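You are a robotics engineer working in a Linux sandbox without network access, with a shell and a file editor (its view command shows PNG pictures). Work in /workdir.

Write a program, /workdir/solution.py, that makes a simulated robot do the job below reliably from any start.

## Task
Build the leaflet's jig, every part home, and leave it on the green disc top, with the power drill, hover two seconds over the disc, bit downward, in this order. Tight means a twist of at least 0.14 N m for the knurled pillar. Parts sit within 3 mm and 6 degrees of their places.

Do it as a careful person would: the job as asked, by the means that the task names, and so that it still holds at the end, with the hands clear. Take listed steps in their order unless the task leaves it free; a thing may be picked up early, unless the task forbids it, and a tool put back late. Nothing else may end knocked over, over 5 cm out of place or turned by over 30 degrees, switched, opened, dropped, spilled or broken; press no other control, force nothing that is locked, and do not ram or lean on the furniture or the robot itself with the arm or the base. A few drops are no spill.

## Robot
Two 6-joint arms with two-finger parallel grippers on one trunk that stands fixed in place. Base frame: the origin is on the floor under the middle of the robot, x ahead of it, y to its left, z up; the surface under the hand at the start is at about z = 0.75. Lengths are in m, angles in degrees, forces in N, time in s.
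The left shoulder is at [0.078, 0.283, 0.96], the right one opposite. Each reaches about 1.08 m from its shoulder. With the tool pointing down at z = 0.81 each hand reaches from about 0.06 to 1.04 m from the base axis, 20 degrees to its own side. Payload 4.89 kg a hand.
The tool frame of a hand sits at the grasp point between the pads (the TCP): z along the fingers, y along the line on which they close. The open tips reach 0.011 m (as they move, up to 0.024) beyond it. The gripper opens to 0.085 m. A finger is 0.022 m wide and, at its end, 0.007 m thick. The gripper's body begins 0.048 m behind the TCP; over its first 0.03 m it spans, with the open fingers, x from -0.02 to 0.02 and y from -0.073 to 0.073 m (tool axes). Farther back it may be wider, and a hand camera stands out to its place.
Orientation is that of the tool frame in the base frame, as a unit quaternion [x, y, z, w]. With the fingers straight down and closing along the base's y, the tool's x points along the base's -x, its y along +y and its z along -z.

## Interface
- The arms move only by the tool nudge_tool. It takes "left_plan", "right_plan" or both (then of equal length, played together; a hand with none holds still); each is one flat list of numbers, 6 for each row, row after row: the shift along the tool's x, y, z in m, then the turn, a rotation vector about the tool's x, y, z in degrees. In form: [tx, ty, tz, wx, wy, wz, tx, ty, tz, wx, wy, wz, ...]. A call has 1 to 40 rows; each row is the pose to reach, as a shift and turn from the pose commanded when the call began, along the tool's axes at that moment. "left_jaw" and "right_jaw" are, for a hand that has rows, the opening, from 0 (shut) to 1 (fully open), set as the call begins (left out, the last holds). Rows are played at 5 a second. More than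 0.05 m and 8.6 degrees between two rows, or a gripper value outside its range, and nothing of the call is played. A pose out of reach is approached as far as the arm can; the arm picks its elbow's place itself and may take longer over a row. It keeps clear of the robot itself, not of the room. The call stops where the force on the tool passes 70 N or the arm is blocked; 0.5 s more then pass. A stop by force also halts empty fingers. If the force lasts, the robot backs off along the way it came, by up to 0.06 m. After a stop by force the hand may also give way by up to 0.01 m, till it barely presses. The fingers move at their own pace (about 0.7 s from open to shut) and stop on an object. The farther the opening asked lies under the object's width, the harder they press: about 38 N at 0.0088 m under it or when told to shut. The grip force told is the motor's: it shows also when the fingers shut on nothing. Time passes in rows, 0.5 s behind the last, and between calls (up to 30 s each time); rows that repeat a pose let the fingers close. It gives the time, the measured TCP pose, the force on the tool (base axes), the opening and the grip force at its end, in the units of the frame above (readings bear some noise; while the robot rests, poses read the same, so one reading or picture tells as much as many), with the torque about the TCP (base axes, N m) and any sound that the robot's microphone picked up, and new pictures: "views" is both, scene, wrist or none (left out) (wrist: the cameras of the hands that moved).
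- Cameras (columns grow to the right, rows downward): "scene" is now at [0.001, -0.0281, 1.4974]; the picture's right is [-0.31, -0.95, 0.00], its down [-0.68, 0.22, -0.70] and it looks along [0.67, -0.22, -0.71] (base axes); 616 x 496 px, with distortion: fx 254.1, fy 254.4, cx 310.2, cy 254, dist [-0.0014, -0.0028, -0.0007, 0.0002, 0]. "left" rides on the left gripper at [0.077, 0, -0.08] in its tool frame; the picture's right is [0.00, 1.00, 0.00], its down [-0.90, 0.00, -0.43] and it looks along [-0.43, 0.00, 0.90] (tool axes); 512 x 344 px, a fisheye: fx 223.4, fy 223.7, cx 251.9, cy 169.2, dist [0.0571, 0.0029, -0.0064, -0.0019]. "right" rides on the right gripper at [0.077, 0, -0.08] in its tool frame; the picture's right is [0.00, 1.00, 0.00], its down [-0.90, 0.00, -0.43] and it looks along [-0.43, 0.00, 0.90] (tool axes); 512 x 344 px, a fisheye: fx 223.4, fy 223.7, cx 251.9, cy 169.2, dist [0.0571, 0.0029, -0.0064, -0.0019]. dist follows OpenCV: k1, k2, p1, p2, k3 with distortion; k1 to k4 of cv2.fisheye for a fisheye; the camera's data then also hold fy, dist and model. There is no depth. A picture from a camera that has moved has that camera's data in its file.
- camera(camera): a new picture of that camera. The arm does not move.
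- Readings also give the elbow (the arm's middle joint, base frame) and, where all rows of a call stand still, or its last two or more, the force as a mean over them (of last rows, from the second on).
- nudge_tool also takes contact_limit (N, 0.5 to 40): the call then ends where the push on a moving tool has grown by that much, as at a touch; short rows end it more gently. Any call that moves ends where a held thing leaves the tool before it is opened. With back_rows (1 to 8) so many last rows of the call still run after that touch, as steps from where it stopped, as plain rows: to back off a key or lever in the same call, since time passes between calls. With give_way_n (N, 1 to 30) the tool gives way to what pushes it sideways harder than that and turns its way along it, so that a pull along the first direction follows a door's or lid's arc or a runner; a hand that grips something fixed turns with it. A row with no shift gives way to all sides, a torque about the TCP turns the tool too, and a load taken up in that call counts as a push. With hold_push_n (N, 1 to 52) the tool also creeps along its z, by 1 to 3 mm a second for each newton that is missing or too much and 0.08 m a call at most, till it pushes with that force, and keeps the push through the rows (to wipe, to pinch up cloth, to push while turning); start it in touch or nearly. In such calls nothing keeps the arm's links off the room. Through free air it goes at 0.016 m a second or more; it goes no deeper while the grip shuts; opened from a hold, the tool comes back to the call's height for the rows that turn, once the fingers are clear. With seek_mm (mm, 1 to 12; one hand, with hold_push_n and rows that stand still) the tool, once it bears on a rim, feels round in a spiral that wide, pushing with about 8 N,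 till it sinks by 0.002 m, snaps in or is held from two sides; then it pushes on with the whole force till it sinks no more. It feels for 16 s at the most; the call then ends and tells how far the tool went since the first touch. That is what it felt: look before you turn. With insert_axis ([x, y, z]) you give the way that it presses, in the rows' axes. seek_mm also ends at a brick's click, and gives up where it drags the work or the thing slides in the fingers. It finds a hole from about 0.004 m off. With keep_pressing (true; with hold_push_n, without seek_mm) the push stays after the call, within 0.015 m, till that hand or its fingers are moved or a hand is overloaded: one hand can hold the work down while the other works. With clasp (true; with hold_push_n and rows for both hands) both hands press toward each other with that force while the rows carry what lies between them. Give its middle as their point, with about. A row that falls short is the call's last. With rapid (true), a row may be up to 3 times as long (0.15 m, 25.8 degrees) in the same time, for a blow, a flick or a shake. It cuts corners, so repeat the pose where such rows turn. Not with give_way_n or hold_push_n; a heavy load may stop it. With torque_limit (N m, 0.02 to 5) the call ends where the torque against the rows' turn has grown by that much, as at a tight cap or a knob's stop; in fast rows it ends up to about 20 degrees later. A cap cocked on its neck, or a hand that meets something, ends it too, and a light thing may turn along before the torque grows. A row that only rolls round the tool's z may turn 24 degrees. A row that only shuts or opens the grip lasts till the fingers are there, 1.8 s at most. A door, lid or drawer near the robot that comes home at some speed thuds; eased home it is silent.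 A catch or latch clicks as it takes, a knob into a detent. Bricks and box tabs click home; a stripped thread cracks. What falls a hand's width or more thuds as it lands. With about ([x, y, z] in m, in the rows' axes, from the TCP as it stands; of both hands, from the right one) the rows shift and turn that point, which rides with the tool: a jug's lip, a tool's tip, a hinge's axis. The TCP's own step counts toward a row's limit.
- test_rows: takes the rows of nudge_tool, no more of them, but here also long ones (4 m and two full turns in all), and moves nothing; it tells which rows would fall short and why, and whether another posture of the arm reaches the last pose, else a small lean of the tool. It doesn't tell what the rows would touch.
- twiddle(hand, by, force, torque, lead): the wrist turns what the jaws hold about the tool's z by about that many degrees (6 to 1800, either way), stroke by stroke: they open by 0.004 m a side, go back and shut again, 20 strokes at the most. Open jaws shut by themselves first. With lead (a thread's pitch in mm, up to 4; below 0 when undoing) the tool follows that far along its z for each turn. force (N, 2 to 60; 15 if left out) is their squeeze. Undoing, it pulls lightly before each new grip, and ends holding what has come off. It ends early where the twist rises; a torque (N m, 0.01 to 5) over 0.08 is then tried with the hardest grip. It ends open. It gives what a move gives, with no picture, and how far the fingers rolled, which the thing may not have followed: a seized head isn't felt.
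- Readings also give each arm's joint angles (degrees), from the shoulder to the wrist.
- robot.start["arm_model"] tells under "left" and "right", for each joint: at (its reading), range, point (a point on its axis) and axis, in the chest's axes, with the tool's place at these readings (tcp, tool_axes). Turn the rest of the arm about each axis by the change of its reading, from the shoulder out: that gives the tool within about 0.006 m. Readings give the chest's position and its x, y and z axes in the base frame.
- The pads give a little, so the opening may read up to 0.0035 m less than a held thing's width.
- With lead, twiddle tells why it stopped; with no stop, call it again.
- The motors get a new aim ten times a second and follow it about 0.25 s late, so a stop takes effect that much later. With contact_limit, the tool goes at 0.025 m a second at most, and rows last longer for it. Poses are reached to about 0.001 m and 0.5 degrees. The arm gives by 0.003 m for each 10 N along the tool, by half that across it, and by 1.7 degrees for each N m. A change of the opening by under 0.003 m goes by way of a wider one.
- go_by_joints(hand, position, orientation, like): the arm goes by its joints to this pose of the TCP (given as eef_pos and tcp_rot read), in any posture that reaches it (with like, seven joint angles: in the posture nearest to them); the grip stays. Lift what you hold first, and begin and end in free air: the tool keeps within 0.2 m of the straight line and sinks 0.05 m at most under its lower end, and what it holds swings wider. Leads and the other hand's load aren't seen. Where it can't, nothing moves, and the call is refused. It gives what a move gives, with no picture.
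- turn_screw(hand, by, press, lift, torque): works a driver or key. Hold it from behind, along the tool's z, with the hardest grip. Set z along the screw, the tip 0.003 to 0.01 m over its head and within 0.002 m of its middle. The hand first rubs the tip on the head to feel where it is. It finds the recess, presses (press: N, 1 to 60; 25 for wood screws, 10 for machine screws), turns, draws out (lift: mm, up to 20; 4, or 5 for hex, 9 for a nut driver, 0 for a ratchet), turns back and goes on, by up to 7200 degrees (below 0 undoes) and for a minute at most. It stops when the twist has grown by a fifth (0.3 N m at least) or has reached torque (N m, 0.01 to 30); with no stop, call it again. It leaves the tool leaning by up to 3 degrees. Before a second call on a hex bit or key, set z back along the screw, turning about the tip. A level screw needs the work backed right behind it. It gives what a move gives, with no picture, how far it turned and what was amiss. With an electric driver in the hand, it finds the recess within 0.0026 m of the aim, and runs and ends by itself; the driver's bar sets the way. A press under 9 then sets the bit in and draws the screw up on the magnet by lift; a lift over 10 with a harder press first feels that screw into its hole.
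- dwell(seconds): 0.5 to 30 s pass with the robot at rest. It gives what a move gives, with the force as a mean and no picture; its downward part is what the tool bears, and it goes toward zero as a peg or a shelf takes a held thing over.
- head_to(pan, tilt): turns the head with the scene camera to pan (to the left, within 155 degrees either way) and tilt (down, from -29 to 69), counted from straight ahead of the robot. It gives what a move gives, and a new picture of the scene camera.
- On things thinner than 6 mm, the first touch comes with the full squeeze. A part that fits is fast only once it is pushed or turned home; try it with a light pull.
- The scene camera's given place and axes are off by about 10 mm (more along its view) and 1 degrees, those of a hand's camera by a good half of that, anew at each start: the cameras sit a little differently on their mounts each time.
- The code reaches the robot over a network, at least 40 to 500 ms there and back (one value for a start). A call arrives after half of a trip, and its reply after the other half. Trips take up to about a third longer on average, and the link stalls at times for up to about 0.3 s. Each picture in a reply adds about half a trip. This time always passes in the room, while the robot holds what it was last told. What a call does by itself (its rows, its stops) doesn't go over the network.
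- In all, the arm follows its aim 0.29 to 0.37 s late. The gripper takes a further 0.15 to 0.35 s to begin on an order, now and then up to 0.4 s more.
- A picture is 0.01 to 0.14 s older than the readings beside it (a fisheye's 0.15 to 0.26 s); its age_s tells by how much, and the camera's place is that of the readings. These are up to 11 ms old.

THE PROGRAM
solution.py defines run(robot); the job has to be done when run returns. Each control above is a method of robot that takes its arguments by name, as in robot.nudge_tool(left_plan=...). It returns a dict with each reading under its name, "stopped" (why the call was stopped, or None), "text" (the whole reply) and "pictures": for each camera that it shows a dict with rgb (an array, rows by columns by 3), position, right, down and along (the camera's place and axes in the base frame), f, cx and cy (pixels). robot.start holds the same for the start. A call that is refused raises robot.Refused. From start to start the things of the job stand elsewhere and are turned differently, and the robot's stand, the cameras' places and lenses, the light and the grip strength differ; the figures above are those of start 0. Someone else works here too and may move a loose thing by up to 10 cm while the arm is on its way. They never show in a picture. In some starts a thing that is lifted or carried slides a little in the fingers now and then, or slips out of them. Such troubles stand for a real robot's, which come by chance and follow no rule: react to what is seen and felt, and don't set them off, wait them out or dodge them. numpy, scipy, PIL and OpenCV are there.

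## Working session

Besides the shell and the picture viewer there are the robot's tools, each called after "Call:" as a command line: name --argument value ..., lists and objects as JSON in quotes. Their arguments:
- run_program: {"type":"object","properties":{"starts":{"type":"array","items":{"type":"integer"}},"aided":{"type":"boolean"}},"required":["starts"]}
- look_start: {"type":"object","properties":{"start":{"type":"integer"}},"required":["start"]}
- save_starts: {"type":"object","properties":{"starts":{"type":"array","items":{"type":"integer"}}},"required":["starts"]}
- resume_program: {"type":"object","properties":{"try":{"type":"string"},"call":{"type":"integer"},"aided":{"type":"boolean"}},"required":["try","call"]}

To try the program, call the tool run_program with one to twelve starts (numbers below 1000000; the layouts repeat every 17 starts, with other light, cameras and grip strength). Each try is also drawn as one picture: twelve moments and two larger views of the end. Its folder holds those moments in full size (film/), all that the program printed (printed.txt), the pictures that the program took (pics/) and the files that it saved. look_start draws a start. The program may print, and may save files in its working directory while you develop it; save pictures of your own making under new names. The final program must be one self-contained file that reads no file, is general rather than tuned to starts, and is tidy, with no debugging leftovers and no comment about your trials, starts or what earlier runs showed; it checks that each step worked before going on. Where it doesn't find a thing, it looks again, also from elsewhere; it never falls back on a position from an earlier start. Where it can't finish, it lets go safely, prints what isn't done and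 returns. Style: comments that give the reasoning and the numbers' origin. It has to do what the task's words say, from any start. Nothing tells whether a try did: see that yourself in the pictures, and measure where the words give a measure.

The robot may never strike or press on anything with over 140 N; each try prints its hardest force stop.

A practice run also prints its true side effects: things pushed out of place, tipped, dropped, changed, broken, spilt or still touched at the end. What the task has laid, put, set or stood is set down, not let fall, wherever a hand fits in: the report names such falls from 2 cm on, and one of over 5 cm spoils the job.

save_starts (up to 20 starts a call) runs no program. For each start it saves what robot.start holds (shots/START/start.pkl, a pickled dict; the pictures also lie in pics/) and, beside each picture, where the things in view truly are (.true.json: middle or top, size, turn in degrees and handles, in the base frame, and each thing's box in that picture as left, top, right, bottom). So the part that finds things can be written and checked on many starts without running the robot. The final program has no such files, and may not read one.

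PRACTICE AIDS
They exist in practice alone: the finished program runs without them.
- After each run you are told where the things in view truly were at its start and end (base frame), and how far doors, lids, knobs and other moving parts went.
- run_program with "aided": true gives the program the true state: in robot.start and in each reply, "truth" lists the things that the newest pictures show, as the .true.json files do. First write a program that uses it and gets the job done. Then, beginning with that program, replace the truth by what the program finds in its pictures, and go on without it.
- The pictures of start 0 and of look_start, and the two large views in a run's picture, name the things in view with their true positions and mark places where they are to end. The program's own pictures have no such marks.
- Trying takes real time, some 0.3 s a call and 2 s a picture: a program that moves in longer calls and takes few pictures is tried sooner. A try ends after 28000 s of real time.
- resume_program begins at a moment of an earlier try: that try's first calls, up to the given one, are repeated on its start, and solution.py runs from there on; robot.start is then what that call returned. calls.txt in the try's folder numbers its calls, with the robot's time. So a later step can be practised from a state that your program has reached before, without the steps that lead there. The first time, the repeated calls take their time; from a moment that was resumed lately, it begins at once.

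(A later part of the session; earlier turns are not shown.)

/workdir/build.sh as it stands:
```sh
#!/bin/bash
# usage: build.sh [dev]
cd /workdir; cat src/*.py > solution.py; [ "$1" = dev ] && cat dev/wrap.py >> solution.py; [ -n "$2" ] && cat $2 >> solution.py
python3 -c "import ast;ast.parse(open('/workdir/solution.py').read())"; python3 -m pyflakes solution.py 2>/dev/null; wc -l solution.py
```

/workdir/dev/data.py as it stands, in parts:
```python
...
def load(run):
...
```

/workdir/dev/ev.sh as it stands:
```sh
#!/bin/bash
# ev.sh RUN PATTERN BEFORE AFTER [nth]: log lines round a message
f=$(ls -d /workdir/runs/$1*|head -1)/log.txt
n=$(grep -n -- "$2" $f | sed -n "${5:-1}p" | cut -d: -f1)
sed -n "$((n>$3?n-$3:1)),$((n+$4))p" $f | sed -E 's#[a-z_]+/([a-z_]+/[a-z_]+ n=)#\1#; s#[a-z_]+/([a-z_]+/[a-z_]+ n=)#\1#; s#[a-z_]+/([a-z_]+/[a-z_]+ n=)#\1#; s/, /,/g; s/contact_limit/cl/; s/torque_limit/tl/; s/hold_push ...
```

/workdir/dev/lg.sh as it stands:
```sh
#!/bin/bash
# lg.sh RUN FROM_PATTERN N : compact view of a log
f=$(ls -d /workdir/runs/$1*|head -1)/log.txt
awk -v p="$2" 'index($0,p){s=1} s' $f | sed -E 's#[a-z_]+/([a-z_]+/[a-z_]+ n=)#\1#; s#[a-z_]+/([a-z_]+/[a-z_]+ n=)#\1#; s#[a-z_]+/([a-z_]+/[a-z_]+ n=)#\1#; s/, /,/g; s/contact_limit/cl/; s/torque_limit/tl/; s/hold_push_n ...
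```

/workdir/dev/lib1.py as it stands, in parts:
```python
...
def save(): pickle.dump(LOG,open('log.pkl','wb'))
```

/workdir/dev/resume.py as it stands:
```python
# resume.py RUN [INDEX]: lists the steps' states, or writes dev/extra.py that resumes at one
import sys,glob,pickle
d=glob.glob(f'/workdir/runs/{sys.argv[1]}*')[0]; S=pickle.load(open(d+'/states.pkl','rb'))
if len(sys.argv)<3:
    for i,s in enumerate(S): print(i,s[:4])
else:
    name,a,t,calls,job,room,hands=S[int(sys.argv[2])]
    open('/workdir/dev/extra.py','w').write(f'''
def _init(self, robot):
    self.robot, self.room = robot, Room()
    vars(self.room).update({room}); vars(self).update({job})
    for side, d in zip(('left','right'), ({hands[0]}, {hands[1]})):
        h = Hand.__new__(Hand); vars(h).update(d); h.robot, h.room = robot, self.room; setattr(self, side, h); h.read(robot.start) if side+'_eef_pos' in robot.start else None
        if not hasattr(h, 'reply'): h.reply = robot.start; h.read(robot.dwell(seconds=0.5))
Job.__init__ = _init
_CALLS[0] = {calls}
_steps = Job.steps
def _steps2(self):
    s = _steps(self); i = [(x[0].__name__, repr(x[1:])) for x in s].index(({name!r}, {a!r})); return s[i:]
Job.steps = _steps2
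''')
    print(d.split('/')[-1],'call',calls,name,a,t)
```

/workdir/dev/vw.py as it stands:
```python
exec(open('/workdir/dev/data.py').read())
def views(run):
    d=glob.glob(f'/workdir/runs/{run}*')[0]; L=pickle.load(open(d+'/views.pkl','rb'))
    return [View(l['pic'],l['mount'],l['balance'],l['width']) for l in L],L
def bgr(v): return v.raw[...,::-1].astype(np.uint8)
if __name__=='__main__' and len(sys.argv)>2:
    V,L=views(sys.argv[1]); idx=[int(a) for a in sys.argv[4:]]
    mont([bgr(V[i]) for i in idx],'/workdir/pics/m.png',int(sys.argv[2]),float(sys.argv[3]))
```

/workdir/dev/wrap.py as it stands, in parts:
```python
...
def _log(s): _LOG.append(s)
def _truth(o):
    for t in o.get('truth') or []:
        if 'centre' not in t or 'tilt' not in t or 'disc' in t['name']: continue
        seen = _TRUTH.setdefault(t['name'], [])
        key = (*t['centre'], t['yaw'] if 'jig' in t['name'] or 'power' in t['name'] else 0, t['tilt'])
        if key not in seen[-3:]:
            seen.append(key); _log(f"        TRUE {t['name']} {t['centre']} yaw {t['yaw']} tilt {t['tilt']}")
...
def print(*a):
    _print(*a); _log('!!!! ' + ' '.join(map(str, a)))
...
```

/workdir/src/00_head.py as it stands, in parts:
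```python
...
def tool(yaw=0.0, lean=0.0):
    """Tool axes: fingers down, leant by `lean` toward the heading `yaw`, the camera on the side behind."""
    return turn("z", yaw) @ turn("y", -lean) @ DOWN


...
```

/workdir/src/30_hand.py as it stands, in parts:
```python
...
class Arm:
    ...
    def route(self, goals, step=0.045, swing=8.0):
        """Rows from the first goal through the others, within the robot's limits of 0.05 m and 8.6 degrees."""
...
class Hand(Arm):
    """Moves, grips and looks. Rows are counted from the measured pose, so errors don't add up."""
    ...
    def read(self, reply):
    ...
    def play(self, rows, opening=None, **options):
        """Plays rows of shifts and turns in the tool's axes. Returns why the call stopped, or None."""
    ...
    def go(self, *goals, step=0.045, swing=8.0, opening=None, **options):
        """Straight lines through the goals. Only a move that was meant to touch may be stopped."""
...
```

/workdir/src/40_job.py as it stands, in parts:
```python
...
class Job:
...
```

```bash
cd /workdir && ls runs/013_start7 runs/013_start7/film; python3 dev/vw.py 013_start7 3 1.0 45 46 48;  dev/ev.sh 013_start5 "base slipped" 0 22 2 | grep -v "fit_plates\|view"; dev/ev.sh 013_start5 "missed the pillar 2" 12 45 | grep -v "fit_plates\|view\|rest n=3 0.045"
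```

```text
runs/013_start7:
calls.txt
film
film.png
log.txt
pics
printed.txt
solution.py
states.pkl
views.pkl

runs/013_start7/film:
00_0s.png
01_29s.png
02_54s.png
03_78s.png
04_105s.png
05_134s.png
06_161s.png
07_203s.png
08_255s.png
09_318s.png
10_374s.png
11_461s.png
!!!! make room: the base slipped out of the fingers
==== fit_pillar (0,) t=91.0
95.0 l travel/go n=13  p=[0.7819,0.2471,0.8747] yaw=0.1 lean=0.3 F=[0.3,-0.2,-1.0] T=[0.02,0.02,0.02] w=0.0 g=27.1 
TRUE jig base [0.864,0.251,0.777] yaw -90.0 tilt 0
fit_part [0.705,0.2468,0.75] 0.61
96.7 l travel/go n=3 0.046 p=[0.706,0.2463,0.8417] yaw=0.1 lean=0.3 F=[0.0,-1.2,0.4] T=[-0.01,0.01,-0.02] w=0.0464 g=0.1 
fit_part [0.705,0.2464,0.759] 0.56
98.2 l approach_part/go n=2  p=[0.7039,0.2467,0.8264] yaw=0.1 lean=0.2 F=[-0.7,0.8,-0.6] T=[0.06,-0.01,-0.02] w=0.0464 g=0.0 
101.3 l feel/go n=12 {'cl': 6} p=[0.7051,0.2475,0.7967] yaw=0.1 lean=0.2 F=[0.1,0.2,-1.2] T=[0.0,0.0,0.02] w=0.0464 g=0.0 
103.3 l grasp/rest n=3 0.0 p=[0.7052,0.247,0.797] yaw=-0.1 lean=0.4 F=[0.2,-1.4,0.2] T=[-0.06,-0.01,-0.01] w=0.0249 g=34.5 
104.8 l take_part/go n=4  p=[0.7049,0.2462,0.846] yaw=-0.1 lean=0.1 F=[0.7,0.5,-0.3] T=[-0.02,-0.02,-0.02] w=0.0249 g=34.1 
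106.8 l travel/go n=6  p=[0.9121,0.2531,0.87] yaw=-0.1 lean=0.1 F=[0.6,-0.6,-0.8] T=[-0.05,-0.01,0.03] w=0.0249 g=34.0 
TRUE knurled pillar [0.912,0.253,0.853] yaw 0.0 tilt 0
TRUE jig board [0.79,0.211,0.76] yaw -90.0 tilt 0
109.2 l travel/go n=5  p=[0.8643,0.3146,0.8763] yaw=30.0 lean=0.3 F=[-0.3,0.1,-0.7] T=[-0.03,-0.01,0.01] w=0.0249 g=34.1 
TRUE knurled pillar [0.864,0.315,0.859] yaw 30.0 tilt 0
TRUE knurled pillar [0.596,0.313,0.771] yaw 152.0 tilt 0
TRUE knurled pillar [0.862,0.315,0.794] yaw 40.0 tilt 0
TRUE jig board [0.792,0.212,0.76] yaw -90.0 tilt 0
fit_part [0.5957,0.3148,0.75] 0.66
202.3 l travel/go n=3 0.046 p=[0.5958,0.314,0.8422] yaw=0.2 lean=0.1 F=[-0.1,-0.1,0.5] T=[-0.04,0.01,0.05] w=0.0468 g=0.0 
TRUE knurled pillar [0.581,0.245,0.763] yaw 162.0 tilt 90
fit_part [0.5957,0.3148,0.75] 0.48
203.9 l approach_part/go n=3  p=[0.5959,0.3142,0.8166] yaw=-0.1 lean=0.5 F=[-0.5,-0.1,-0.3] T=[0.0,-0.02,0.0] w=0.0468 g=0.1 
206.8 l feel/go n=11 {'cl': 6} p=[0.5959,0.3147,0.7867] yaw=-0.1 lean=0.5 F=[0.3,0.6,0.0] T=[0.01,-0.03,-0.01] w=0.0468 g=0.0 
208.7 l grasp/rest n=3 0.0 p=[0.5959,0.3147,0.7868] yaw=-0.1 lean=0.5 F=[-0.2,0.0,-0.0] T=[0.03,-0.01,0.02] w=0.0 g=27.2 
!!!! fit pillar: the fingers missed the pillar 2
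212.2 l withdraw/go n=4  p=[0.5958,0.3147,0.832] yaw=-0.1 lean=0.5 F=[-0.4,-0.2,0.3] T=[-0.01,-0.04,-0.02] w=0.0452 g=0.0 
213.8 l travel/go n=4  p=[0.675,0.3129,0.8743] yaw=-0.1 lean=0.3 F=[-0.3,0.1,0.4] T=[-0.01,0.0,0.0] w=0.0452 g=0.1 
fit_part [0.6133,0.3276,0.75] 0.24
215.7 l travel/go n=4  p=[0.722,0.3119,0.9563] yaw=0.3 lean=0.4 F=[0.0,0.4,0.6] T=[-0.02,0.01,0.01] w=0.0452 g=0.1 
217.9 l travel/go n=6  p=[0.7225,0.1109,0.9557] yaw=-0.2 lean=0.2 F=[0.6,-0.8,-0.2] T=[-0.05,0.02,-0.01] w=0.0452 g=0.0 
spot_parts [([0.876,0.316],0.64),([0.583,0.25],0.5),([0.934,0.103],0.34),([0.933,0.322],0.28),([0.937,0.246],0.27)]
spot_parts [([0.636,0.181],0.71),([0.706,0.043],0.63)]
220.1 l travel/go n=5  p=[0.6605,0.2496,0.8769] yaw=0.3 lean=0.3 F=[-0.1,0.1,0.4] T=[-0.02,-0.02,-0.02] w=0.0452 g=0.0 
fit_part [0.5803,0.2474,0.75] 0.55
222.4 l travel/go n=3 0.046 p=[0.5803,0.2483,0.8416] yaw=-0.2 lean=0.1 F=[0.0,0.1,0.8] T=[-0.01,0.0,-0.01] w=0.0463 g=0.0 
fit_part [0.5799,0.2454,0.75] 0.53
224.1 l approach_part/go n=3  p=[0.5793,0.2457,0.8171] yaw=-0.2 lean=0.1 F=[0.5,0.2,0.3] T=[0.01,0.02,0.01] w=0.0463 g=0.0 
227.2 l feel/go n=12 {'cl': 6} p=[0.5795,0.2455,0.7867] yaw=-0.2 lean=0.1 F=[0.0,-0.4,-0.4] T=[0.02,0.02,0.01] w=0.0463 g=0.0 
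229.1 l grasp/rest n=3 0.0 p=[0.5808,0.2454,0.7918] yaw=-0.2 lean=0.3 F=[-0.6,-0.2,7.8] T=[-0.06,0.03,0.0] w=0.0145 g=34.1 
!!!! fit pillar: the fingers missed the pillar 1
232.8 l withdraw/go n=4  p=[0.5805,0.2463,0.8326] yaw=-0.2 lean=0.3 F=[0.2,0.0,0.3] T=[0.0,0.05,-0.02] w=0.0452 g=0.0 
234.5 l travel/go n=4  p=[0.6597,0.2505,0.8736] yaw=0.3 lean=0.3 F=[0.0,0.2,-0.2] T=[0.0,0.02,0.02] w=0.0452 g=0.1 
TRUE knurled pillar [0.583,0.244,0.762] yaw -180.0 tilt 90
fit_part [0.5779,0.255,0.75] 0.58
236.8 l travel/go n=3 0.046 p=[0.5783,0.255,0.8431] yaw=-0.2 lean=0.4 F=[-0.3,-0.1,0.1] T=[0.02,0.0,0.03] w=0.0464 g=0.0 
fit_part [0.5771,0.2518,0.759] 0.50
238.3 l approach_part/go n=2  p=[0.5769,0.2519,0.8261] yaw=-0.2 lean=0.2 F=[-0.3,0.3,-0.1] T=[-0.04,-0.02,0.0] w=0.0464 g=0.1 
241.4 l feel/go n=12 {'cl': 6} p=[0.5771,0.2511,0.7953] yaw=-0.2 lean=0.2 F=[-0.1,-0.2,0.1] T=[-0.02,-0.02,0.01] w=0.0464 g=0.1 
243.3 l grasp/rest n=3 0.0 p=[0.5771,0.2511,0.7954] yaw=-0.2 lean=0.2 F=[0.2,0.2,0.2] T=[0.04,-0.01,-0.01] w=0.0141 g=34.0 
!!!! fit pillar: the fingers missed the pillar 1
246.8 l withdraw/go n=4  p=[0.5773,0.2518,0.8401] yaw=-0.2 lean=0.2 F=[0.4,-0.2,0.2] T=[0.0,0.01,0.02] w=0.0453 g=0.1 
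248.5 l travel/go n=4  p=[0.6607,0.2501,0.8746] yaw=0.3 lean=0.4 F=[0.7,-0.8,0.3] T=[-0.03,0.02,0.02] w=0.0453 g=0.0 
TRUE knurled pillar [0.583,0.248,0.762] yaw 180.0 tilt 90
TRUE knurled pillar [0.862,0.315,0.794] yaw 40.0 tilt 0
fit_part [0.5827,0.2522,0.75] 0.60
250.8 l travel/go n=3 0.046 p=[0.5827,0.2533,0.842] yaw=-0.2 lean=0.2 F=[-0.6,-0.4,-0.6] T=[-0.03,0.0,0.01] w=0.0463 g=0.0 
fit_part [0.5787,0.257,0.75] 0.53
252.5 l approach_part/go n=3  p=[0.5786,0.2564,0.8174] yaw=0.3 lean=0.3 F=[0.5,0.2,1.3] T=[-0.02,0.02,0.0] w=0.0463 g=0.0 
255.7 l feel/go n=12 {'cl': 6} p=[0.5785,0.2566,0.7876] yaw=0.3 lean=0.3 F=[0.5,0.0,0.7] T=[-0.02,0.0,-0.02] w=0.0462 g=0.6 
```

View /workdir/pics/m.png

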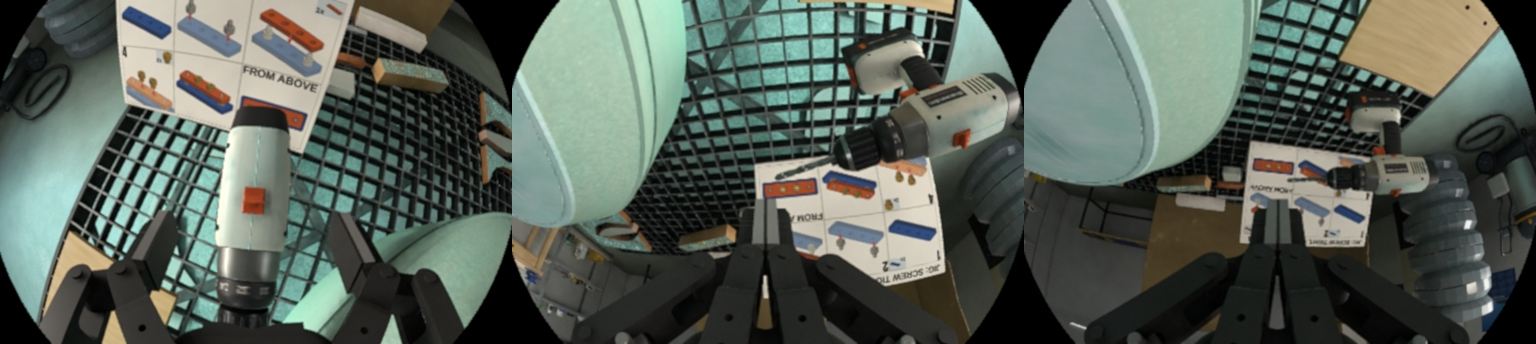

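```bash
cd /workdir && python3 dev/resume.py 013_start7 | tail -5; python3 dev/resume.py 013_start7 9; cat >> dev/extra.py <<'EOF'
_go = Hand.go
def _go2(self, *goals, step=0.045, swing=8.0, **k):
    if self.thing == 'drill' and len(goals) == 3:
        rows = self.route([self.now, *goals], step, swing)
        for i in range(0, len(rows), 5):
            _go(self, *rows[i:i+5], step=0.045, swing=8.0)
            o = self.robot.camera(camera='scene'); _truth(o)
            for t in o.get('truth') or []:
                if 'battery' in t['name'] or 'power' in t['name']: _log(f"   T {t['name']} {t.get('centre')} {t.get('yaw')} {t.get('tilt')}")
        raise SystemExit
    return _go(self, *goals, step=step, swing=swing, **k)
Hand.go = _go2
EOF
./build.sh dev dev/extra.py
```

```text
5 ('fit_bush', '(1,)', 268.2, 131)
6 ('fit_bush', '(2,)', 301.1, 149)
7 ('hand_over_jig', '()', 333.3, 167)
8 ('jig_to_disc', '()', 360.8, 183)
9 ('fetch_drill', '()', 392.1, 199)
013_start7 call 199 fetch_drill () 392.1
1418 solution.py
```

Call:
resume_program --try "013_start7" --call 199 --aided true

```text
start 7: the program ran to its end; ended at 482 s after 25 calls; force stops 0; side effects: none; picture: runs/014_start7/film.png
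truly, at the start (base frame, m): green disc top top [0.754, -0.417, 0.997], turned -2.0 degrees; jig base middle [0.765, 0.21, 0.777], turned -90.0 degrees; jig bridge middle [0.682, 0.21, 0.776], turned -90.0 degrees; knurled pillar middle [0.53, 0.329, 0.771], turned 73.0 degrees; drill bush middle [0.641, 0.039, 0.762], turned -147.0 degrees; knurled pillar middle [0.605, 0.245, 0.78], turned 0.0 degrees; drill bush middle [0.494, 0.125, 0.762], turned -157.0 degrees; power drill middle [0.988, 0.011, 0.888], turned -164.0 degrees; round green disc middle [0.754, -0.417, 0.888], turned -2.0 degrees
truly, at the end (base frame, m): green disc top top [0.757, -0.435, 0.997], turned -1.0 degrees; jig base middle [0.747, 0.218, 0.777], turned -109.0 degrees; jig bridge middle [0.658, 0.197, 0.776], turned -78.0 degrees; knurled pillar middle [0.539, 0.358, 0.763], turned 179.0 degrees; drill bush middle [0.641, 0.039, 0.762], turned -147.0 degrees; knurled pillar middle [0.768, 0.277, 0.794], turned 20.0 degrees; drill bush middle [0.494, 0.125, 0.762], turned -157.0 degrees; power drill middle [0.696, 0.222, 0.922], turned -83.0 degrees; round green disc middle [0.757, -0.435, 0.888], turned -1.0 degrees; drill speed switch middle [0.685, 0.213, 1.016], slid to 0.0 (shut 0.0, open 0.012); drill torque collar middle [0.698, 0.14, 0.988], turned to 240.0 degrees (shut 0.0, open 240.0); drill trigger middle [0.698, 0.192, 0.934], slid to -0.0 (shut 0.0, open 0.009); drill chuck middle [0.702, 0.103, 0.992], turned to 0.0 degrees (shut 0.0, open 360.0); battery release button middle [0.719, 0.138, 0.829], turned to -0.0 degrees (shut 0.0, open 12.0); drill battery middle [0.713, 0.196, 0.812], turned -83.0 degrees; jig board middle [0.688, 0.208, 0.76], turned -90.0 degrees
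truly, parts that move: drill chuck turns from 0 (shut) to 360 (open) degrees: 0 at the start, 0 to 0 on the way, 0 at the end; drill torque collar turns from 0 (shut) to 240 (open) degrees: 240 at the start, 240 to 240 on the way, 240 at the end; battery release button turns from 0 (shut) to 12 (open) degrees: -0 at the start, -0 to -0 on the way, -0 at the end; drill speed switch slides from 0 (shut) to 12 (open) mm: 0 at the start, 0 to 0 on the way, 0 at the end; drill direction switch slides from -5 (shut) to 5 (open) mm: 5 at the start, 5 to 5 on the way, 5 at the end; drill trigger slides from 0 (shut) to 9 (open) mm: -0 at the start, -0 to -0 on the way, -0 at the end
fetch drill: the drill is out of reach
```

```bash
cd /workdir; dev/ev.sh 014 "lift_drill/go" 6 50 | grep -v "TRUE\|view"
```

```text
461.8 r travel/go n=5 0.085 p=[0.9492,-0.0088,1.0344] yaw=29.1 lean=29.9 F=[-0.4,-0.1,-0.2] T=[0.01,0.0,0.04] w=0.0846 g=0.0 
463.3 r take_drill/go n=3  p=[0.9553,-0.0075,0.9977] yaw=29.5 lean=30.3 F=[0.0,0.9,-0.9] T=[0.0,0.0,0.01] w=0.0846 g=0.0 
467.1 r feel/go n=15 {'cl': 6} p=[0.9614,-0.0027,0.9607] yaw=29.5 lean=30.3 F=[0.0,-0.5,0.4] T=[0.0,0.01,-0.01] w=0.0846 g=0.0 
469.0 r grasp/rest n=3 0.0 p=[0.962,-0.0046,0.9614] yaw=29.3 lean=30.2 F=[0.4,-2.4,1.2] T=[0.04,0.02,0.08] w=0.0592 g=34.0 
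472.0 r lift_drill/go n=7  p=[0.9624,0.0001,0.9962] yaw=29.3 lean=29.7 F=[0.2,0.1,-16.4] T=[-0.11,0.16,-0.02] w=0.0592 g=33.8 
473.3 r lift_drill/rest n=3  p=[0.9626,-0.0007,0.9963] yaw=29.3 lean=29.7 F=[-0.1,-0.0,-17.0] T=[-0.07,0.16,-0.04] w=0.0592 g=33.9 
475.2 r carry_drill/go n=6  p=[0.8836,0.0536,0.9961] yaw=48.3 lean=30.0 F=[0.2,-0.1,-17.1] T=[-0.12,0.12,-0.02] w=0.0592 g=33.6 
T power drill [0.905,0.077,0.926] -132.0 172
T battery release button [0.864,0.031,0.814] None None
T drill battery [0.905,0.076,0.811] -132.0 172
477.4 r carry_drill/go n=6  p=[0.8127,0.1096,0.9991] yaw=66.5 lean=30.1 F=[1.4,-0.5,-16.8] T=[-0.26,0.0,0.0] w=0.0592 g=33.7 
T power drill [0.826,0.138,0.928] -113.0 172
T battery release button [0.802,0.08,0.817] None None
T drill battery [0.826,0.136,0.814] -113.0 172
479.5 r carry_drill/go n=6  p=[0.7359,0.1669,1.0015] yaw=86.0 lean=30.3 F=[4.2,0.6,-4.7] T=[-0.2,-0.54,0.08] w=0.0589 g=32.4 
T power drill [0.745,0.19,0.926] -94.0 173
T battery release button [0.752,0.112,0.825] None None
T drill battery [0.757,0.171,0.814] -94.0 173
481.3 r carry_drill/go n=4  p=[0.6904,0.2035,0.9989] yaw=-263.2 lean=30.3 F=[2.9,0.3,1.8] T=[-0.06,-0.17,0.04] w=0.0589 g=32.9 
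T power drill [0.696,0.222,0.922] -83.0 171
T battery release button [0.719,0.138,0.829] None None
T drill battery [0.713,0.196,0.812] -83.0 171
```

```bash
cd /workdir && dev/lg.sh 013_start6 "==== fetch_drill" 200 175 | grep -v "travel/go\|None\|TRUE [^p]\|let_go" | sed 's/^ *//' | head -64
```

```text
==== fetch_drill () t=396.7
spot_drill [0.8072,0.0429,0.75] 162.7
409.4 l take_drill/go n=3  p=[0.7872,0.0484,0.9963] yaw=-17.6 lean=0.3 F=[0.2,0.2,1.8] T=[0.0,-0.02,0.02] w=0.0851 g=0.0 
413.1 l feel/go n=15 {'cl': 6} p=[0.7886,0.0483,0.9561] yaw=-17.6 lean=0.4 F=[-1.0,-0.4,0.4] T=[0.02,-0.01,0.0] w=0.0851 g=0.0 
414.9 l grasp/rest n=3 0.0 p=[0.7892,0.0497,0.9569] yaw=-17.5 lean=0.3 F=[0.5,2.1,1.3] T=[-0.08,0.03,-0.02] w=0.0593 g=38.1 
417.2 l lift_drill/go n=8  p=[0.7891,0.0476,0.9925] yaw=-17.0 lean=0.4 F=[0.5,0.0,-16.4] T=[-0.07,-0.12,0.02] w=0.0593 g=37.8 
418.4 l lift_drill/rest n=3  p=[0.7891,0.0476,0.9925] yaw=-17.0 lean=0.4 F=[-0.1,0.1,-17.0] T=[-0.05,-0.09,0.01] w=0.0593 g=37.5 
422.9 l carry_drill/go n=19  p=[0.5943,0.3145,0.9929] yaw=-44.3 lean=0.4 F=[0.9,-0.4,-17.9] T=[-0.06,-0.06,0.02] w=0.0593 g=37.9 
424.0 l set_down/go n=2  p=[0.5942,0.3145,0.9863] yaw=-44.3 lean=0.3 F=[-0.3,0.1,-17.0] T=[-0.09,-0.06,0.03] w=0.0593 g=37.6 
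426.0 l feel/go n=9 {'cl': 16} p=[0.5951,0.3139,0.978] yaw=-44.2 lean=0.1 F=[0.0,-0.8,-15.7] T=[-0.06,-0.04,0.03] w=0.0593 g=37.6 ["stopped in row 7 (left hand): the force on 
429.5 l carry_drill/go n=5  p=[0.5937,0.3137,1.0583] yaw=-44.2 lean=0.4 F=[0.0,-0.1,-0.5] T=[0.0,-0.02,0.04] w=0.0851 g=0.0 
==== hover () t=429.5
TRUE power drill [0.61,0.302,0.908] yaw 137.0 tilt 180
spot_drill [0.6102,0.2986,0.77] 136.3
444.7 r take_drill/go n=3  p=[0.5871,0.2678,0.8849] yaw=46.0 lean=68.0 F=[-0.1,0.6,0.6] T=[-0.02,-0.01,0.04] w=0.0854 g=0.2 
448.4 r feel/go n=15 {'cl': 6} p=[0.6134,0.2956,0.8708] yaw=46.0 lean=68.0 F=[-0.1,-0.8,0.3] T=[0.04,0.0,-0.03] w=0.0854 g=0.0 
450.5 r grasp/rest n=3 0.0 p=[0.6128,0.2957,0.8707] yaw=46.2 lean=68.1 F=[-1.8,0.5,0.8] T=[-0.22,-0.19,-0.06] w=0.0485 g=35.5 
452.5 r lift_drill/go n=6  p=[0.6155,0.296,0.8991] yaw=46.2 lean=68.0 F=[-0.9,0.6,-17.4] T=[-0.35,-0.29,-0.01] w=0.0475 g=31.9 
453.7 r lift_drill/rest n=3  p=[0.6154,0.2959,0.899] yaw=46.2 lean=68.0 F=[-0.1,-0.1,-16.8] T=[-0.38,-0.33,0.0] w=0.0475 g=32.5 
460.9 r hover/go n=32  p=[0.7394,-0.4007,1.3286] yaw=37.7 lean=84.0 F=[-0.1,-0.4,-16.4] T=[-0.37,-0.12,-0.01] w=0.0459 g=33.8 
463.2 r hover/go n=4  p=[0.7601,-0.4838,1.3513] yaw=-88.9 lean=90.1 F=[0.1,-0.6,-17.9] T=[-0.31,-0.09,0.03] w=0.0459 g=33.4 
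465.3 r hover/go n=7  p=[0.7601,-0.4821,1.271] yaw=-88.9 lean=90.1 F=[-0.2,0.4,-16.3] T=[-0.29,-0.08,-0.01] w=0.0459 g=33.7 
TRUE power drill [0.748,-0.448,1.269] yaw 113.0 tilt 96
476.2 r hover/go n=32  p=[0.5876,0.2642,1.0682] yaw=46.2 lean=67.7 F=[0.5,-0.2,-16.8] T=[-0.35,-0.27,-0.03] w=0.0459 g=32.4 
479.1 r hover/go n=7  p=[0.6135,0.2961,0.9014] yaw=46.4 lean=68.1 F=[0.1,-0.3,-17.1] T=[-0.36,-0.33,0.01] w=0.0459 g=33.0 
480.4 r set_down/go n=3  p=[0.6137,0.2956,0.8801] yaw=46.3 lean=68.0 F=[0.3,0.5,-16.2] T=[-0.36,-0.3,0.02] w=0.0459 g=32.6 
482.1 r feel/go n=9 {'cl': 16} p=[0.613,0.2956,0.8766] yaw=46.3 lean=68.0 F=[0.0,2.0,-11.3] T=[-0.28,-0.42,-0.01] w=0.0459 g=33.1 ["stopped in row 6 (right hand): the force on
487.1 r hover/go n=6  p=[0.5622,0.2425,0.9059] yaw=46.3 lean=68.0 F=[0.8,0.4,0.4] T=[0.01,0.0,-0.01] w=0.0849 g=0.1 
==== return_drill () t=487.1
TRUE power drill [0.61,0.301,0.908] yaw 136.0 tilt 180
spot_drill [0.6112,0.2973,0.77] 135.8
501.2 l take_drill/go n=4  p=[0.5974,0.311,1.0157] yaw=-44.2 lean=0.3 F=[0.1,1.4,0.0] T=[0.0,0.02,0.03] w=0.0851 g=0.2 
504.9 l feel/go n=15 {'cl': 6} p=[0.5968,0.3121,0.9762] yaw=-44.2 lean=0.3 F=[-0.6,-0.2,0.0] T=[0.01,0.01,0.03] w=0.0851 g=0.0 
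506.9 l grasp/rest n=3 0.0 p=[0.5974,0.3125,0.9767] yaw=-44.2 lean=0.3 F=[2.2,0.6,-0.0] T=[0.04,0.02,0.0] w=0.0591 g=37.7 
508.4 l lift_drill/go n=4  p=[0.5963,0.311,0.9929] yaw=-44.2 lean=0.1 F=[0.5,-0.6,-16.8] T=[-0.07,-0.1,0.01] w=0.0591 g=37.3 
509.7 l lift_drill/rest n=3  p=[0.5964,0.311,0.993] yaw=-44.2 lean=0.1 F=[-0.1,0.1,-16.8] T=[-0.03,-0.07,0.0] w=0.0591 g=37.6 
515.0 l carry_drill/go n=19  p=[0.788,0.0474,0.9933] yaw=-17.7 lean=0.3 F=[-0.5,0.1,-16.5] T=[-0.06,-0.05,-0.01] w=0.0591 g=37.4 
516.3 l set_down/go n=3  p=[0.7882,0.0477,0.9662] yaw=-18.2 lean=0.3 F=[0.8,-0.5,-16.4] T=[-0.02,-0.08,-0.02] w=0.0591 g=37.1 
518.2 l feel/go n=9 {'cl': 16} p=[0.7882,0.0473,0.9598] yaw=-18.2 lean=0.3 F=[0.9,-0.8,-14.3] T=[-0.13,-0.11,0.05] w=0.0591 g=37.3 ["stopped in row 7 (left hand): the force on
522.6 l carry_drill/go n=5  p=[0.7879,0.0475,1.0389] yaw=-18.2 lean=0.2 F=[0.3,0.4,0.1] T=[0.02,0.02,-0.01] w=0.0852 g=0.0 
```

```bash
cd /workdir && dev/ev.sh 013_start2 "met something" 9 1 | grep -v view; echo; dev/ev.sh 013_start2 "==== fit_bridge" 0 62 | grep -v "view\|TRUE [^j]\|board"; echo; dev/ev.sh 013_start4 "==== fit_bridge" 0 22 | grep -v "view\|TRUE [^j]\|board"
```

```text
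76.7 l travel/go n=13  p=[0.7319,0.308,0.875] yaw=-0.3 lean=0.2 F=[-0.3,-0.6,0.3] T=[0.0,0.01,-0.03] w=0.0704 g=0.0 
TRUE jig base [0.814,0.271,0.777] yaw -90.0 tilt 0
fit_part [0.6528,0.3056,0.75] 0.58
78.4 l travel/go n=3 0.046 p=[0.6561,0.3071,0.843] yaw=0.2 lean=0.3 F=[1.1,-0.9,-0.1] T=[0.06,0.0,0.04] w=0.0466 g=0.1 
fit_part [0.6528,0.3052,0.759] 0.54
79.8 l approach_part/go n=2  p=[0.652,0.3046,0.826] yaw=0.2 lean=0.4 F=[0.2,-0.4,0.8] T=[0.0,0.0,-0.01] w=0.0466 g=0.0 
82.9 l feel/go n=12 {'cl': 6} p=[0.6485,0.3046,0.7969] yaw=0.2 lean=0.4 F=[-0.4,-0.3,0.1] T=[0.01,0.02,0.0] w=0.0466 g=0.1 
!!!! fit pillar: the fingers met something on the way to the pillar 1
84.4 l withdraw/go n=4  p=[0.6503,0.3052,0.8411] yaw=0.2 lean=0.4 F=[0.7,-0.1,0.4] T=[-0.02,-0.01,0.02] w=0.0466 g=0.0 

==== fit_bridge () t=274.7
277.5 l travel/go n=10  p=[0.8081,0.2202,0.8712] yaw=-44.8 lean=0.2 F=[0.5,0.5,-1.2] T=[0.01,-0.03,0.0] w=0.0407 g=0.1 
TRUE jig base [0.805,0.269,0.777] yaw -98.0 tilt 0
fit_plates [('bridge','[0.7304,0.2105,0.782] -90.3')]  share 0.54
fit_plates [('bridge','[0.7303,0.2104,0.782] 89.6')]  share 0.53
279.9 l travel/go n=7 0.062 p=[0.7309,0.212,0.8427] yaw=-90.6 lean=0.1 F=[0.7,-0.2,-0.1] T=[-0.05,0.04,0.01] w=0.0629 g=0.0 
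fit_plates [('bridge','[0.7305,0.2104,0.782] -90.4')]  share 0.50
281.1 l take_plate/go n=2  p=[0.7305,0.2108,0.8252] yaw=-90.0 lean=0.1 F=[0.2,0.2,-0.3] T=[0.01,-0.01,0.0] w=0.0629 g=0.2 
284.2 l feel/go n=12 {'cl': 6} p=[0.7285,0.2094,0.7962] yaw=-90.0 lean=0.1 F=[0.2,-0.6,1.0] T=[0.0,-0.02,0.01] w=0.0629 g=0.1 ["row 12: touch
286.7 l grasp/rest n=3 0.0 p=[0.7288,0.2093,0.7971] yaw=-90.0 lean=0.1 F=[0.2,-0.0,2.6] T=[-0.09,0.05,-0.06] w=0.04 g=42.4 
288.0 l take_plate/go n=3  p=[0.7297,0.21,0.8169] yaw=-90.0 lean=0.2 F=[-1.0,0.3,-1.2] T=[0.02,-0.02,-0.03] w=0.04 g=42.7 
289.1 l fit_bridge/go n=2  p=[0.7293,0.2127,0.8567] yaw=-90.0 lean=0.2 F=[-0.1,-0.3,-2.6] T=[0.0,0.02,-0.01] w=0.04 g=42.6 
291.3 l travel/go n=7  p=[0.8694,0.2136,0.8723] yaw=-96.6 lean=0.2 F=[0.3,0.1,-2.1] T=[-0.01,-0.01,-0.02] w=0.04 g=42.5 
TRUE jig bridge [0.869,0.214,0.851] yaw -97.0 tilt 0
fit_plates [('base','[0.8033,0.2704,0.784] -98.3')]  share 0.37
fit_plates [('base','[0.8033,0.2704,0.784] 81.7')]  share 0.38
292.9 l travel/go n=3  p=[0.8039,0.271,0.894] yaw=-98.3 lean=0.2 F=[0.5,0.3,-0.8] T=[0.02,0.04,-0.02] w=0.04 g=42.3 
TRUE jig bridge [0.804,0.272,0.873] yaw -98.0 tilt 0
fit_plates [('base','[0.8005,0.2704,0.784] -91.4')]  share 0.09
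!!!! fit bridge: the base is no longer where it was
294.4 l travel/go n=3  p=[0.8639,0.2137,0.8696] yaw=-98.3 lean=0.2 F=[0.1,-0.3,-2.0] T=[-0.01,0.04,0.01] w=0.04 g=42.2 
TRUE jig bridge [0.864,0.214,0.849] yaw -98.0 tilt 0
fit_plates [('base','[0.8041,0.2695,0.784] -98.3')]  share 0.37
fit_plates [('base','[0.8041,0.2695,0.784] 81.7')]  share 0.38
295.9 l travel/go n=3  p=[0.8035,0.2646,0.8965] yaw=-98.3 lean=0.1 F=[-0.2,-0.2,-1.0] T=[0.0,0.02,-0.04] w=0.04 g=42.5 
TRUE jig bridge [0.804,0.265,0.875] yaw -98.0 tilt 0
fit_plates [('base','[0.8033,0.2696,0.784] -98.2')]  share 0.09
!!!! fit bridge: the base is no longer where it was
298.2 l travel/go n=3  p=[0.867,0.2132,0.8708] yaw=-98.3 lean=0.1 F=[0.1,0.1,-1.4] T=[0.03,-0.03,0.01] w=0.04 g=42.6 
TRUE jig bridge [0.867,0.214,0.85] yaw -98.0 tilt 0
fit_plates [('base','[0.8035,0.27,0.784] -98.3')]  share 0.38
fit_plates [('base','[0.8035,0.27,0.784] 81.7')]  share 0.37
300.6 l travel/go n=3  p=[0.8031,0.2693,0.8948] yaw=-98.4 lean=0.0 F=[-0.1,-0.1,-1.8] T=[-0.01,0.0,0.03] w=0.04 g=42.7 
TRUE jig bridge [0.803,0.27,0.874] yaw -98.0 tilt 0
fit_plates [('base','[0.803,0.27,0.784] -96.1')]  share 0.10
302.5 l enter/go n=5  p=[0.8043,0.2737,0.8459] yaw=-98.4 lean=0.0 F=[0.0,-0.3,-1.7] T=[0.02,0.05,-0.01] w=0.04 g=42.2 
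303.7 l feel/go n=11 {'cl': 4} p=[0.8043,0.2735,0.8423] yaw=-98.4 lean=0.0 F=[0.2,0.4,-1.9] T=[-0.02,-0.03,-0.02] w=0.04 g=42.2 ["row 3: touch
310.6 l enter/rest n=4 {'push': 8,'seek_mm': 4} p=[0.8047,0.2692,0.825] yaw=-98.4 lean=0.2 F=[-0.5,0.1,4.6] T=[0.05,-0.04,0.01] w=0.04 g=42.4 ['the left tool went since the first touch: [-0.
312.3 l fit_bridge/rest n=5 {'push': 10} p=[0.8048,0.2692,0.825] yaw=-98.4 lean=0.2 F=[-1.6,0.0,6.5] T=[0.15,0.07,-0.1] w=0.04 g=42.2 
!!!! fit bridge: the bridge does not go down over the pins
313.6 l withdraw/go n=3  p=[0.8038,0.2687,0.8499] yaw=-98.4 lean=0.2 F=[-0.4,-0.2,-1.4] T=[0.04,-0.01,0.01] w=0.04 g=42.4 
314.9 l travel/go n=3  p=[0.867,0.2142,0.8715] yaw=-98.4 lean=0.2 F=[-0.7,-0.1,-1.7] T=[0.0,0.01,-0.03] w=0.04 g=42.5 
TRUE jig bridge [0.867,0.215,0.85] yaw -98.0 tilt 0
fit_plates [('base','[0.803,0.2706,0.784] -98.4')]  share 0.39
fit_plates [('base','[0.803,0.2706,0.784] 81.7')]  share 0.39
316.5 l travel/go n=3  p=[0.8041,0.2729,0.893] yaw=-98.4 lean=0.2 F=[-0.4,-0.1,-1.2] T=[-0.01,-0.02,0.01] w=0.04 g=42.5 
TRUE jig bridge [0.804,0.274,0.872] yaw -98.0 tilt 0
fit_plates [('base','[0.8043,0.2697,0.784] -100.7')]  share 0.10
318.3 l enter/go n=5  p=[0.8036,0.2678,0.8467] yaw=-98.3 lean=0.4 F=[0.3,-0.2,-2.1] T=[0.01,-0.01,0.02] w=0.04 g=42.5 
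319.9 l feel/go n=11 {'cl': 4} p=[0.8031,0.2681,0.8404] yaw=-98.2 lean=0.5 F=[1.9,0.6,-1.7] T=[0.03,-0.09,0.08] w=0.04 g=42.0 ["row 5: touch

==== fit_bridge () t=274.9
276.3 l travel/go n=3  p=[0.7807,0.1102,0.8697] yaw=0.0 lean=0.1 F=[-0.1,0.6,0.0] T=[0.0,-0.02,-0.03] w=0.0409 g=0.0 
TRUE jig base [0.817,0.156,0.777] yaw -95.0 tilt 0
TRUE jig bridge [0.733,0.11,0.776] yaw -90.0 tilt 0
fit_plates [('bridge','[0.7336,0.1106,0.782] -90.1')]  share 0.84
fit_plates [('bridge','[0.7336,0.1106,0.782] 89.9')]  share 0.84
280.5 l travel/go n=15 0.062 p=[0.7315,0.1101,0.844] yaw=-90.2 lean=0.1 F=[-0.9,0.4,-0.4] T=[0.0,-0.01,0.02] w=0.0622 g=0.1 
TRUE jig bridge [0.692,0.152,0.776] yaw -90.0 tilt 0
fit_plates [('bridge','[0.7296,0.1108,0.782] -89.3')]  share 0.04
!!!! fit bridge: the bridge is no longer where it was
284.7 l travel/go n=15  p=[0.7832,0.1113,0.8694] yaw=-0.3 lean=0.1 F=[-0.3,0.3,-0.7] T=[-0.03,0.0,-0.01] w=0.0622 g=0.1 
fit_plates [('bridge','[0.7336,0.1106,0.782] -90.1')]  share 0.00
fit_plates [('bridge','[0.6931,0.1533,0.782] 89.8')]  share 0.66
287.4 l travel/go n=8  p=[0.7092,0.1336,0.996] yaw=-49.8 lean=0.3 F=[0.0,-0.2,0.0] T=[-0.04,-0.01,-0.01] w=0.0627 g=0.2 
fit_plates [('bridge','[0.6928,0.1526,0.782] -90.3')]  share 0.71
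fit_plates [('bridge','[0.6928,0.1526,0.782] 89.7')]  share 0.71
```

```bash
cd /workdir && grep "screw/stroke" runs/013_start2/log.txt | head -22 | sed -E 's/.*n=([0-9]+) ([0-9.]+).* p=(\[[^]]*\]) yaw=([-0-9.]+) lean=([0-9.]+) F=(\[[^]]*\]) T=(\[[^]]*\]).*/\2 \3 \4 \5 \6 \7/'; for s in 2 3 4 5 6 7; do python3 - <<EOF
import re,numpy as np
L=open('/workdir/runs/013_start$s/log.txt').read().split('\n')
P=[]
for a,b in zip(L,L[1:]):
    if 'grasp/feel' in b and ('approach_part/go' in a or 'take_plate/go' in a or 'take_drill/go' in a) and 'lean=0' in a:
        p,q=[np.array(eval(re.search(r'p=(\[.*?\])',x).group(1))) for x in (a,b)]; P.append((q-p)[:2]*1000)
print($s,np.round(np.sqrt(np.mean(np.square(P))),2),np.round(P,1).tolist())
EOF
done
```

```text
0.0 [0.8126, 0.3334, 0.8104] -135.1 0.3 [3.0, -0.4, 0.3] [0.11, 0.01, 0.04]
0.036 [0.8117, 0.3333, 0.8121] 30.0 0.2 [0.5, 0.0, 0.0] [-0.02, 0.0, 0.01]
0.0 [0.8116, 0.3336, 0.8117] -134.7 0.3 [-3.1, -2.6, 5.4] [0.02, 0.19, 0.0]
0.036 [0.8112, 0.3334, 0.8111] 30.1 0.3 [1.2, 0.0, 0.2] [0.02, 0.04, 0.02]
0.0 [0.8114, 0.3335, 0.8108] -135.0 0.1 [1.4, 0.8, 0.2] [0.07, 0.04, 0.01]
0.036 [0.8115, 0.3325, 0.8108] 30.3 0.2 [0.4, 0.2, 0.0] [0.02, 0.01, 0.05]
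0.0 [0.811, 0.3327, 0.8103] -135.1 0.1 [-2.0, 1.9, 0.6] [0.0, 0.09, 0.02]
0.036 [0.8114, 0.3342, 0.8107] 30.0 0.2 [0.0, -0.1, -0.3] [0.0, -0.02, 0.01]
0.0 [0.812, 0.3341, 0.8104] -135.0 0.1 [0.7, 3.5, 2.5] [0.05, 0.06, 0.01]
0.036 [0.8117, 0.333, 0.811] 30.1 0.3 [0.1, 0.9, 0.5] [-0.01, 0.01, -0.02]
0.0 [0.8115, 0.333, 0.8105] -135.0 0.1 [0.1, -0.8, 3.0] [0.06, 0.14, 0.01]
0.036 [0.8114, 0.3337, 0.8112] 30.1 0.2 [-0.7, 0.9, 0.3] [0.06, 0.0, 0.0]
0.0 [0.8111, 0.333, 0.8109] -135.1 0.2 [-0.4, -0.4, 2.6] [0.11, 0.13, 0.03]
0.036 [0.8111, 0.3334, 0.8113] 30.2 0.3 [-0.7, -0.5, 0.8] [-0.01, 0.0, 0.01]
0.0 [0.8116, 0.3334, 0.8106] -135.3 0.2 [-3.5, 0.9, 2.4] [0.13, 0.22, 0.01]
0.036 [0.8112, 0.3328, 0.8113] 30.3 0.3 [-0.1, -0.3, 0.2] [-0.06, 0.04, -0.02]
0.0 [0.8114, 0.3337, 0.811] -81.1 0.3 [-1.3, -0.2, 0.6] [0.01, -0.04, -0.05]
0.0 [0.8123, 0.333, 0.8128] 21.3 0.3 [-0.6, 0.6, 0.1] [0.0, -0.01, -0.06]
0.0 [0.7971, 0.2084, 0.8104] -135.2 0.3 [2.3, 1.8, 2.3] [0.02, 0.03, 0.04]
0.036 [0.7973, 0.2072, 0.8118] 30.0 0.0 [1.5, 0.3, 0.8] [0.0, -0.01, 0.0]
0.0 [0.7969, 0.2073, 0.811] -135.2 0.1 [-1.4, 0.5, 2.4] [0.01, 0.01, 0.03]
0.036 [0.7976, 0.2075, 0.8121] 30.1 0.3 [-0.4, 0.5, -0.4] [0.01, 0.01, 0.03]
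2 1.65 [[-0.4, -2.4], [-3.5, 0.0], [-0.4, 1.3], [0.6, 0.9], [-2.0, -1.4]]
3 1.0 [[1.2, -1.2], [1.6, -0.1], [1.1, 1.0], [0.3, 0.1], [0.2, -1.3], [-1.7, -1.1], [0.4, 0.6]]
4 0.8 [[-0.6, -0.2], [0.4, -0.1], [2.0, 0.1], [0.3, 0.7]]
5 0.67 [[0.3, 0.9], [1.0, -1.1], [1.2, 0.8], [0.0, 0.5], [0.2, -0.2], [0.2, -0.8], [-0.1, 0.2]]
6 1.05 [[0.7, -1.3], [1.3, 0.4], [1.9, -1.8], [-0.3, -1.3], [0.9, -0.8], [-0.8, 0.1], [-0.4, 1.2], [1.4, -0.1], [-0.6, 1.1]]
7 1.28 [[1.4, 0.2], [-1.0, 2.2], [0.7, -1.4], [-0.7, 1.2], [-0.1, 0.4], [1.3, 1.4], [-0.7, 2.5]]
```

```bash
cd /workdir && cat > dev/extra.py <<'EOF'
def run(robot):
    job = Job(robot); h = job.left
    h.go((np.array([0.75, 0.3, 1.08]), tool(-90)))
    rng = np.random.default_rng(0); out = []
    for L, n in [(0.03, 2)] * 8 + [(0.1, 3)] * 8 + [(0.005, 1)] * 8 + [(0.03, 10)] * 8 + [(0.0, 2)] * 3:
        d = rng.normal(size=3); d *= L / np.linalg.norm(d)
        if np.dot(h.place - [0.75, 0.3, 1.08], h.axes @ d) > 0: d = -d
        p, a = h.now
        h.play([(*(d * (i + 1) / n), 0, 0, 0) for i in range(n)] + [(*d, 0, 0, 0)])
        out.append((L, n, *((h.place - p - a @ d) * 1000), *(a @ d * 1000)))
    np.save('err.npy', np.array(out))
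EOF
./build.sh dev dev/extra.py
```

```text
1404 solution.py
```

Call:
run_program --starts '[2]' --aided true

```text
start 2: the program ran to its end; ended at 61 s after 36 calls; force stops 0; side effects: none; picture: runs/015_start2/film.png
truly, at the start (base frame, m): green disc top top [0.824, -0.497, 0.997], turned 1.0 degrees; jig base middle [0.815, 0.21, 0.777], turned -90.0 degrees; jig bridge middle [0.732, 0.21, 0.776], turned -90.0 degrees; knurled pillar middle [0.655, 0.305, 0.78], turned 0.0 degrees; drill bush middle [0.558, 0.302, 0.762], turned -72.0 degrees; knurled pillar middle [0.588, 0.068, 0.771], turned -81.0 degrees; drill bush middle [0.655, 0.115, 0.77], turned 0.0 degrees; power drill middle [1.003, 0.042, 0.888], turned 157.0 degrees; round green disc middle [0.824, -0.497, 0.888], turned 1.0 degrees
truly, at the end (base frame, m): green disc top top [0.824, -0.497, 0.997], turned 1.0 degrees; jig base middle [0.815, 0.21, 0.777], turned -90.0 degrees; jig bridge middle [0.732, 0.21, 0.776], turned -90.0 degrees; knurled pillar middle [0.655, 0.305, 0.78], turned 0.0 degrees; drill bush middle [0.558, 0.302, 0.762], turned -72.0 degrees; knurled pillar middle [0.588, 0.068, 0.771], turned -81.0 degrees; drill bush middle [0.655, 0.115, 0.77], turned 0.0 degrees; power drill middle [1.003, 0.042, 0.888], turned 157.0 degrees; round green disc middle [0.824, -0.497, 0.888], turned 1.0 degrees; drill chuck middle [0.887, 0.09, 0.948], turned to 0.0 degrees (shut 0.0, open 360.0); drill torque collar middle [0.922, 0.075, 0.948], turned to 240.0 degrees (shut 0.0, open 240.0); jig board middle [0.74, 0.21, 0.76], turned -90.0 degrees; drill speed switch middle [0.988, 0.048, 0.982], slid to 0.0 (shut 0.0, open 0.012); drill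 trigger middle [0.974, 0.054, 0.897], slid to -0.0 (shut 0.0, open 0.009); battery release button middle [0.931, 0.072, 0.787], turned to -0.0 degrees (shut 0.0, open 12.0)
truly, parts that move: drill chuck turns from 0 (shut) to 360 (open) degrees: 0 at the start, 0 to 0 on the way, 0 at the end; drill torque collar turns from 0 (shut) to 240 (open) degrees: 240 at the start, 240 to 240 on the way, 240 at the end; drill speed switch slides from 0 (shut) to 12 (open) mm: 0 at the start, 0 to 0 on the way, 0 at the end; drill trigger slides from 0 (shut) to 9 (open) mm: -0 at the start, -0 to -0 on the way, -0 at the end; battery release button turns from 0 (shut) to 12 (open) degrees: -0 at the start, -0 to -0 on the way, -0 at the end
```

```bash
cd /workdir && python3 -c "
import numpy as np; np.set_printoptions(precision=1,suppress=True,linewidth=150)
e=np.load('runs/015_start2/err.npy'); print(np.hstack([e[:,:1]*1000,e[:,2:5],np.cumsum(e[:,2:5],0),e[:,5:]]))"
```

```text
[[ 30.   -0.5  -0.8   0.9  -0.5  -0.8   0.9   6.   -5.7  28.9]
 [ 30.   -0.1  -0.2   0.2  -0.5  -1.    1.1 -24.5   4.8 -16.6]
 [ 30.    0.1   1.1  -0.4  -0.4   0.1   0.7  16.1  22.3  12. ]
 [ 30.    0.3   0.2  -0.2  -0.1   0.3   0.5 -13.2 -26.9  -0.9]
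 [ 30.    0.9  -1.3   0.5   0.8  -1.    1.    2.5  26.4 -14.1]
 [ 30.    0.4  -0.8  -1.3   1.2  -1.8  -0.3 -16.9 -22.8   9.8]
 [ 30.   -0.9  -0.6   1.2   0.3  -2.4   0.9  27.7  11.    3.5]
 [ 30.   -1.1   1.6   0.1  -0.8  -0.8   1.   12.8 -26.3   6.8]
 [100.    0.5  -3.5   0.1  -0.3  -4.3   1.2  -8.  -76.9 -63.4]
 [100.    0.1  -0.    0.5  -0.3  -4.3   1.7  43.3  87.6  21.1]
 [100.   -1.1   3.3  -0.7  -1.4  -1.    1.  -19.9 -96.8  15.3]
 [100.    0.9  -2.7  -1.6  -0.5  -3.8  -0.6  31.4  79.4 -52. ]
 [100.    0.3   2.    2.3  -0.2  -1.7   1.7  12.5  63.6  76.2]
 [100.    1.5   1.1  -0.9   1.3  -0.6   0.8 -50.9  60.3 -61.4]
 [100.    0.1  -1.3  -0.6   1.4  -1.9   0.2 -49.4 -85.3  16.8]
 [100.    1.2   0.1   0.6   2.6  -1.8   0.8  59.3 -12.5 -79.5]
 [  5.   -0.4  -0.8  -0.1   2.2  -2.6   0.7  -2.9  -4.    0.8]
 [  5.   -1.5   0.8  -0.6   0.7  -1.7   0.1   0.    4.4   2.4]
 [  5.   -0.2  -0.8  -0.7   0.5  -2.5  -0.6  -1.4   4.6   1.5]
 [  5.   -0.6   0.7   0.6  -0.1  -1.8   0.1  -3.9   2.3   2.2]
 [  5.   -0.7  -0.7   0.3  -0.8  -2.5   0.4   2.7   1.    4.1]
 [  5.   -0.1   0.5  -1.1  -1.   -2.   -0.7   2.5  -3.8   2. ]
 [  5.    0.5   0.1   0.5  -0.5  -1.9  -0.2  -3.1  -3.7   1.5]
 [  5.    0.    0.   -0.3  -0.5  -1.9  -0.4  -0.1   4.8   1.5]
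 [ 30.    0.3   0.1   0.1  -0.2  -1.8  -0.4   8.5 -13.8  25.2]
 [ 30.   -0.2  -0.5   0.6  -0.5  -2.2   0.2  11.3  22.7  16. ]
 [ 30.   -0.   -0.   -0.5  -0.5  -2.3  -0.3 -29.9  -0.8   2.8]
 [ 30.    0.7   0.7   0.3   0.2  -1.5   0.   -8.6 -14.4  24.9]
 [ 30.   -0.9  -0.6  -0.2  -0.7  -2.1  -0.2 -12.3  24.9  11.3]
 [ 30.    0.2  -1.5   0.8  -0.5  -3.7   0.7  10.  -17.2  22.5]
 [ 30.   -0.2   2.5  -0.8  -0.7  -1.2  -0.2 -28.5   5.1  -7.9]
 [ 30.    0.   -1.5  -0.8  -0.7  -2.7  -0.9   5.9 -17.1 -23.9]
 [  0.    0.    0.    0.1  -0.7  -2.7  -0.8   0.    0.    0. ]
 [  0.    0.    0.1   0.   -0.7  -2.6  -0.8   0.    0.    0. ]
 [  0.    0.    0.    0.   -0.7  -2.6  -0.8   0.    0.    0. ]]
```

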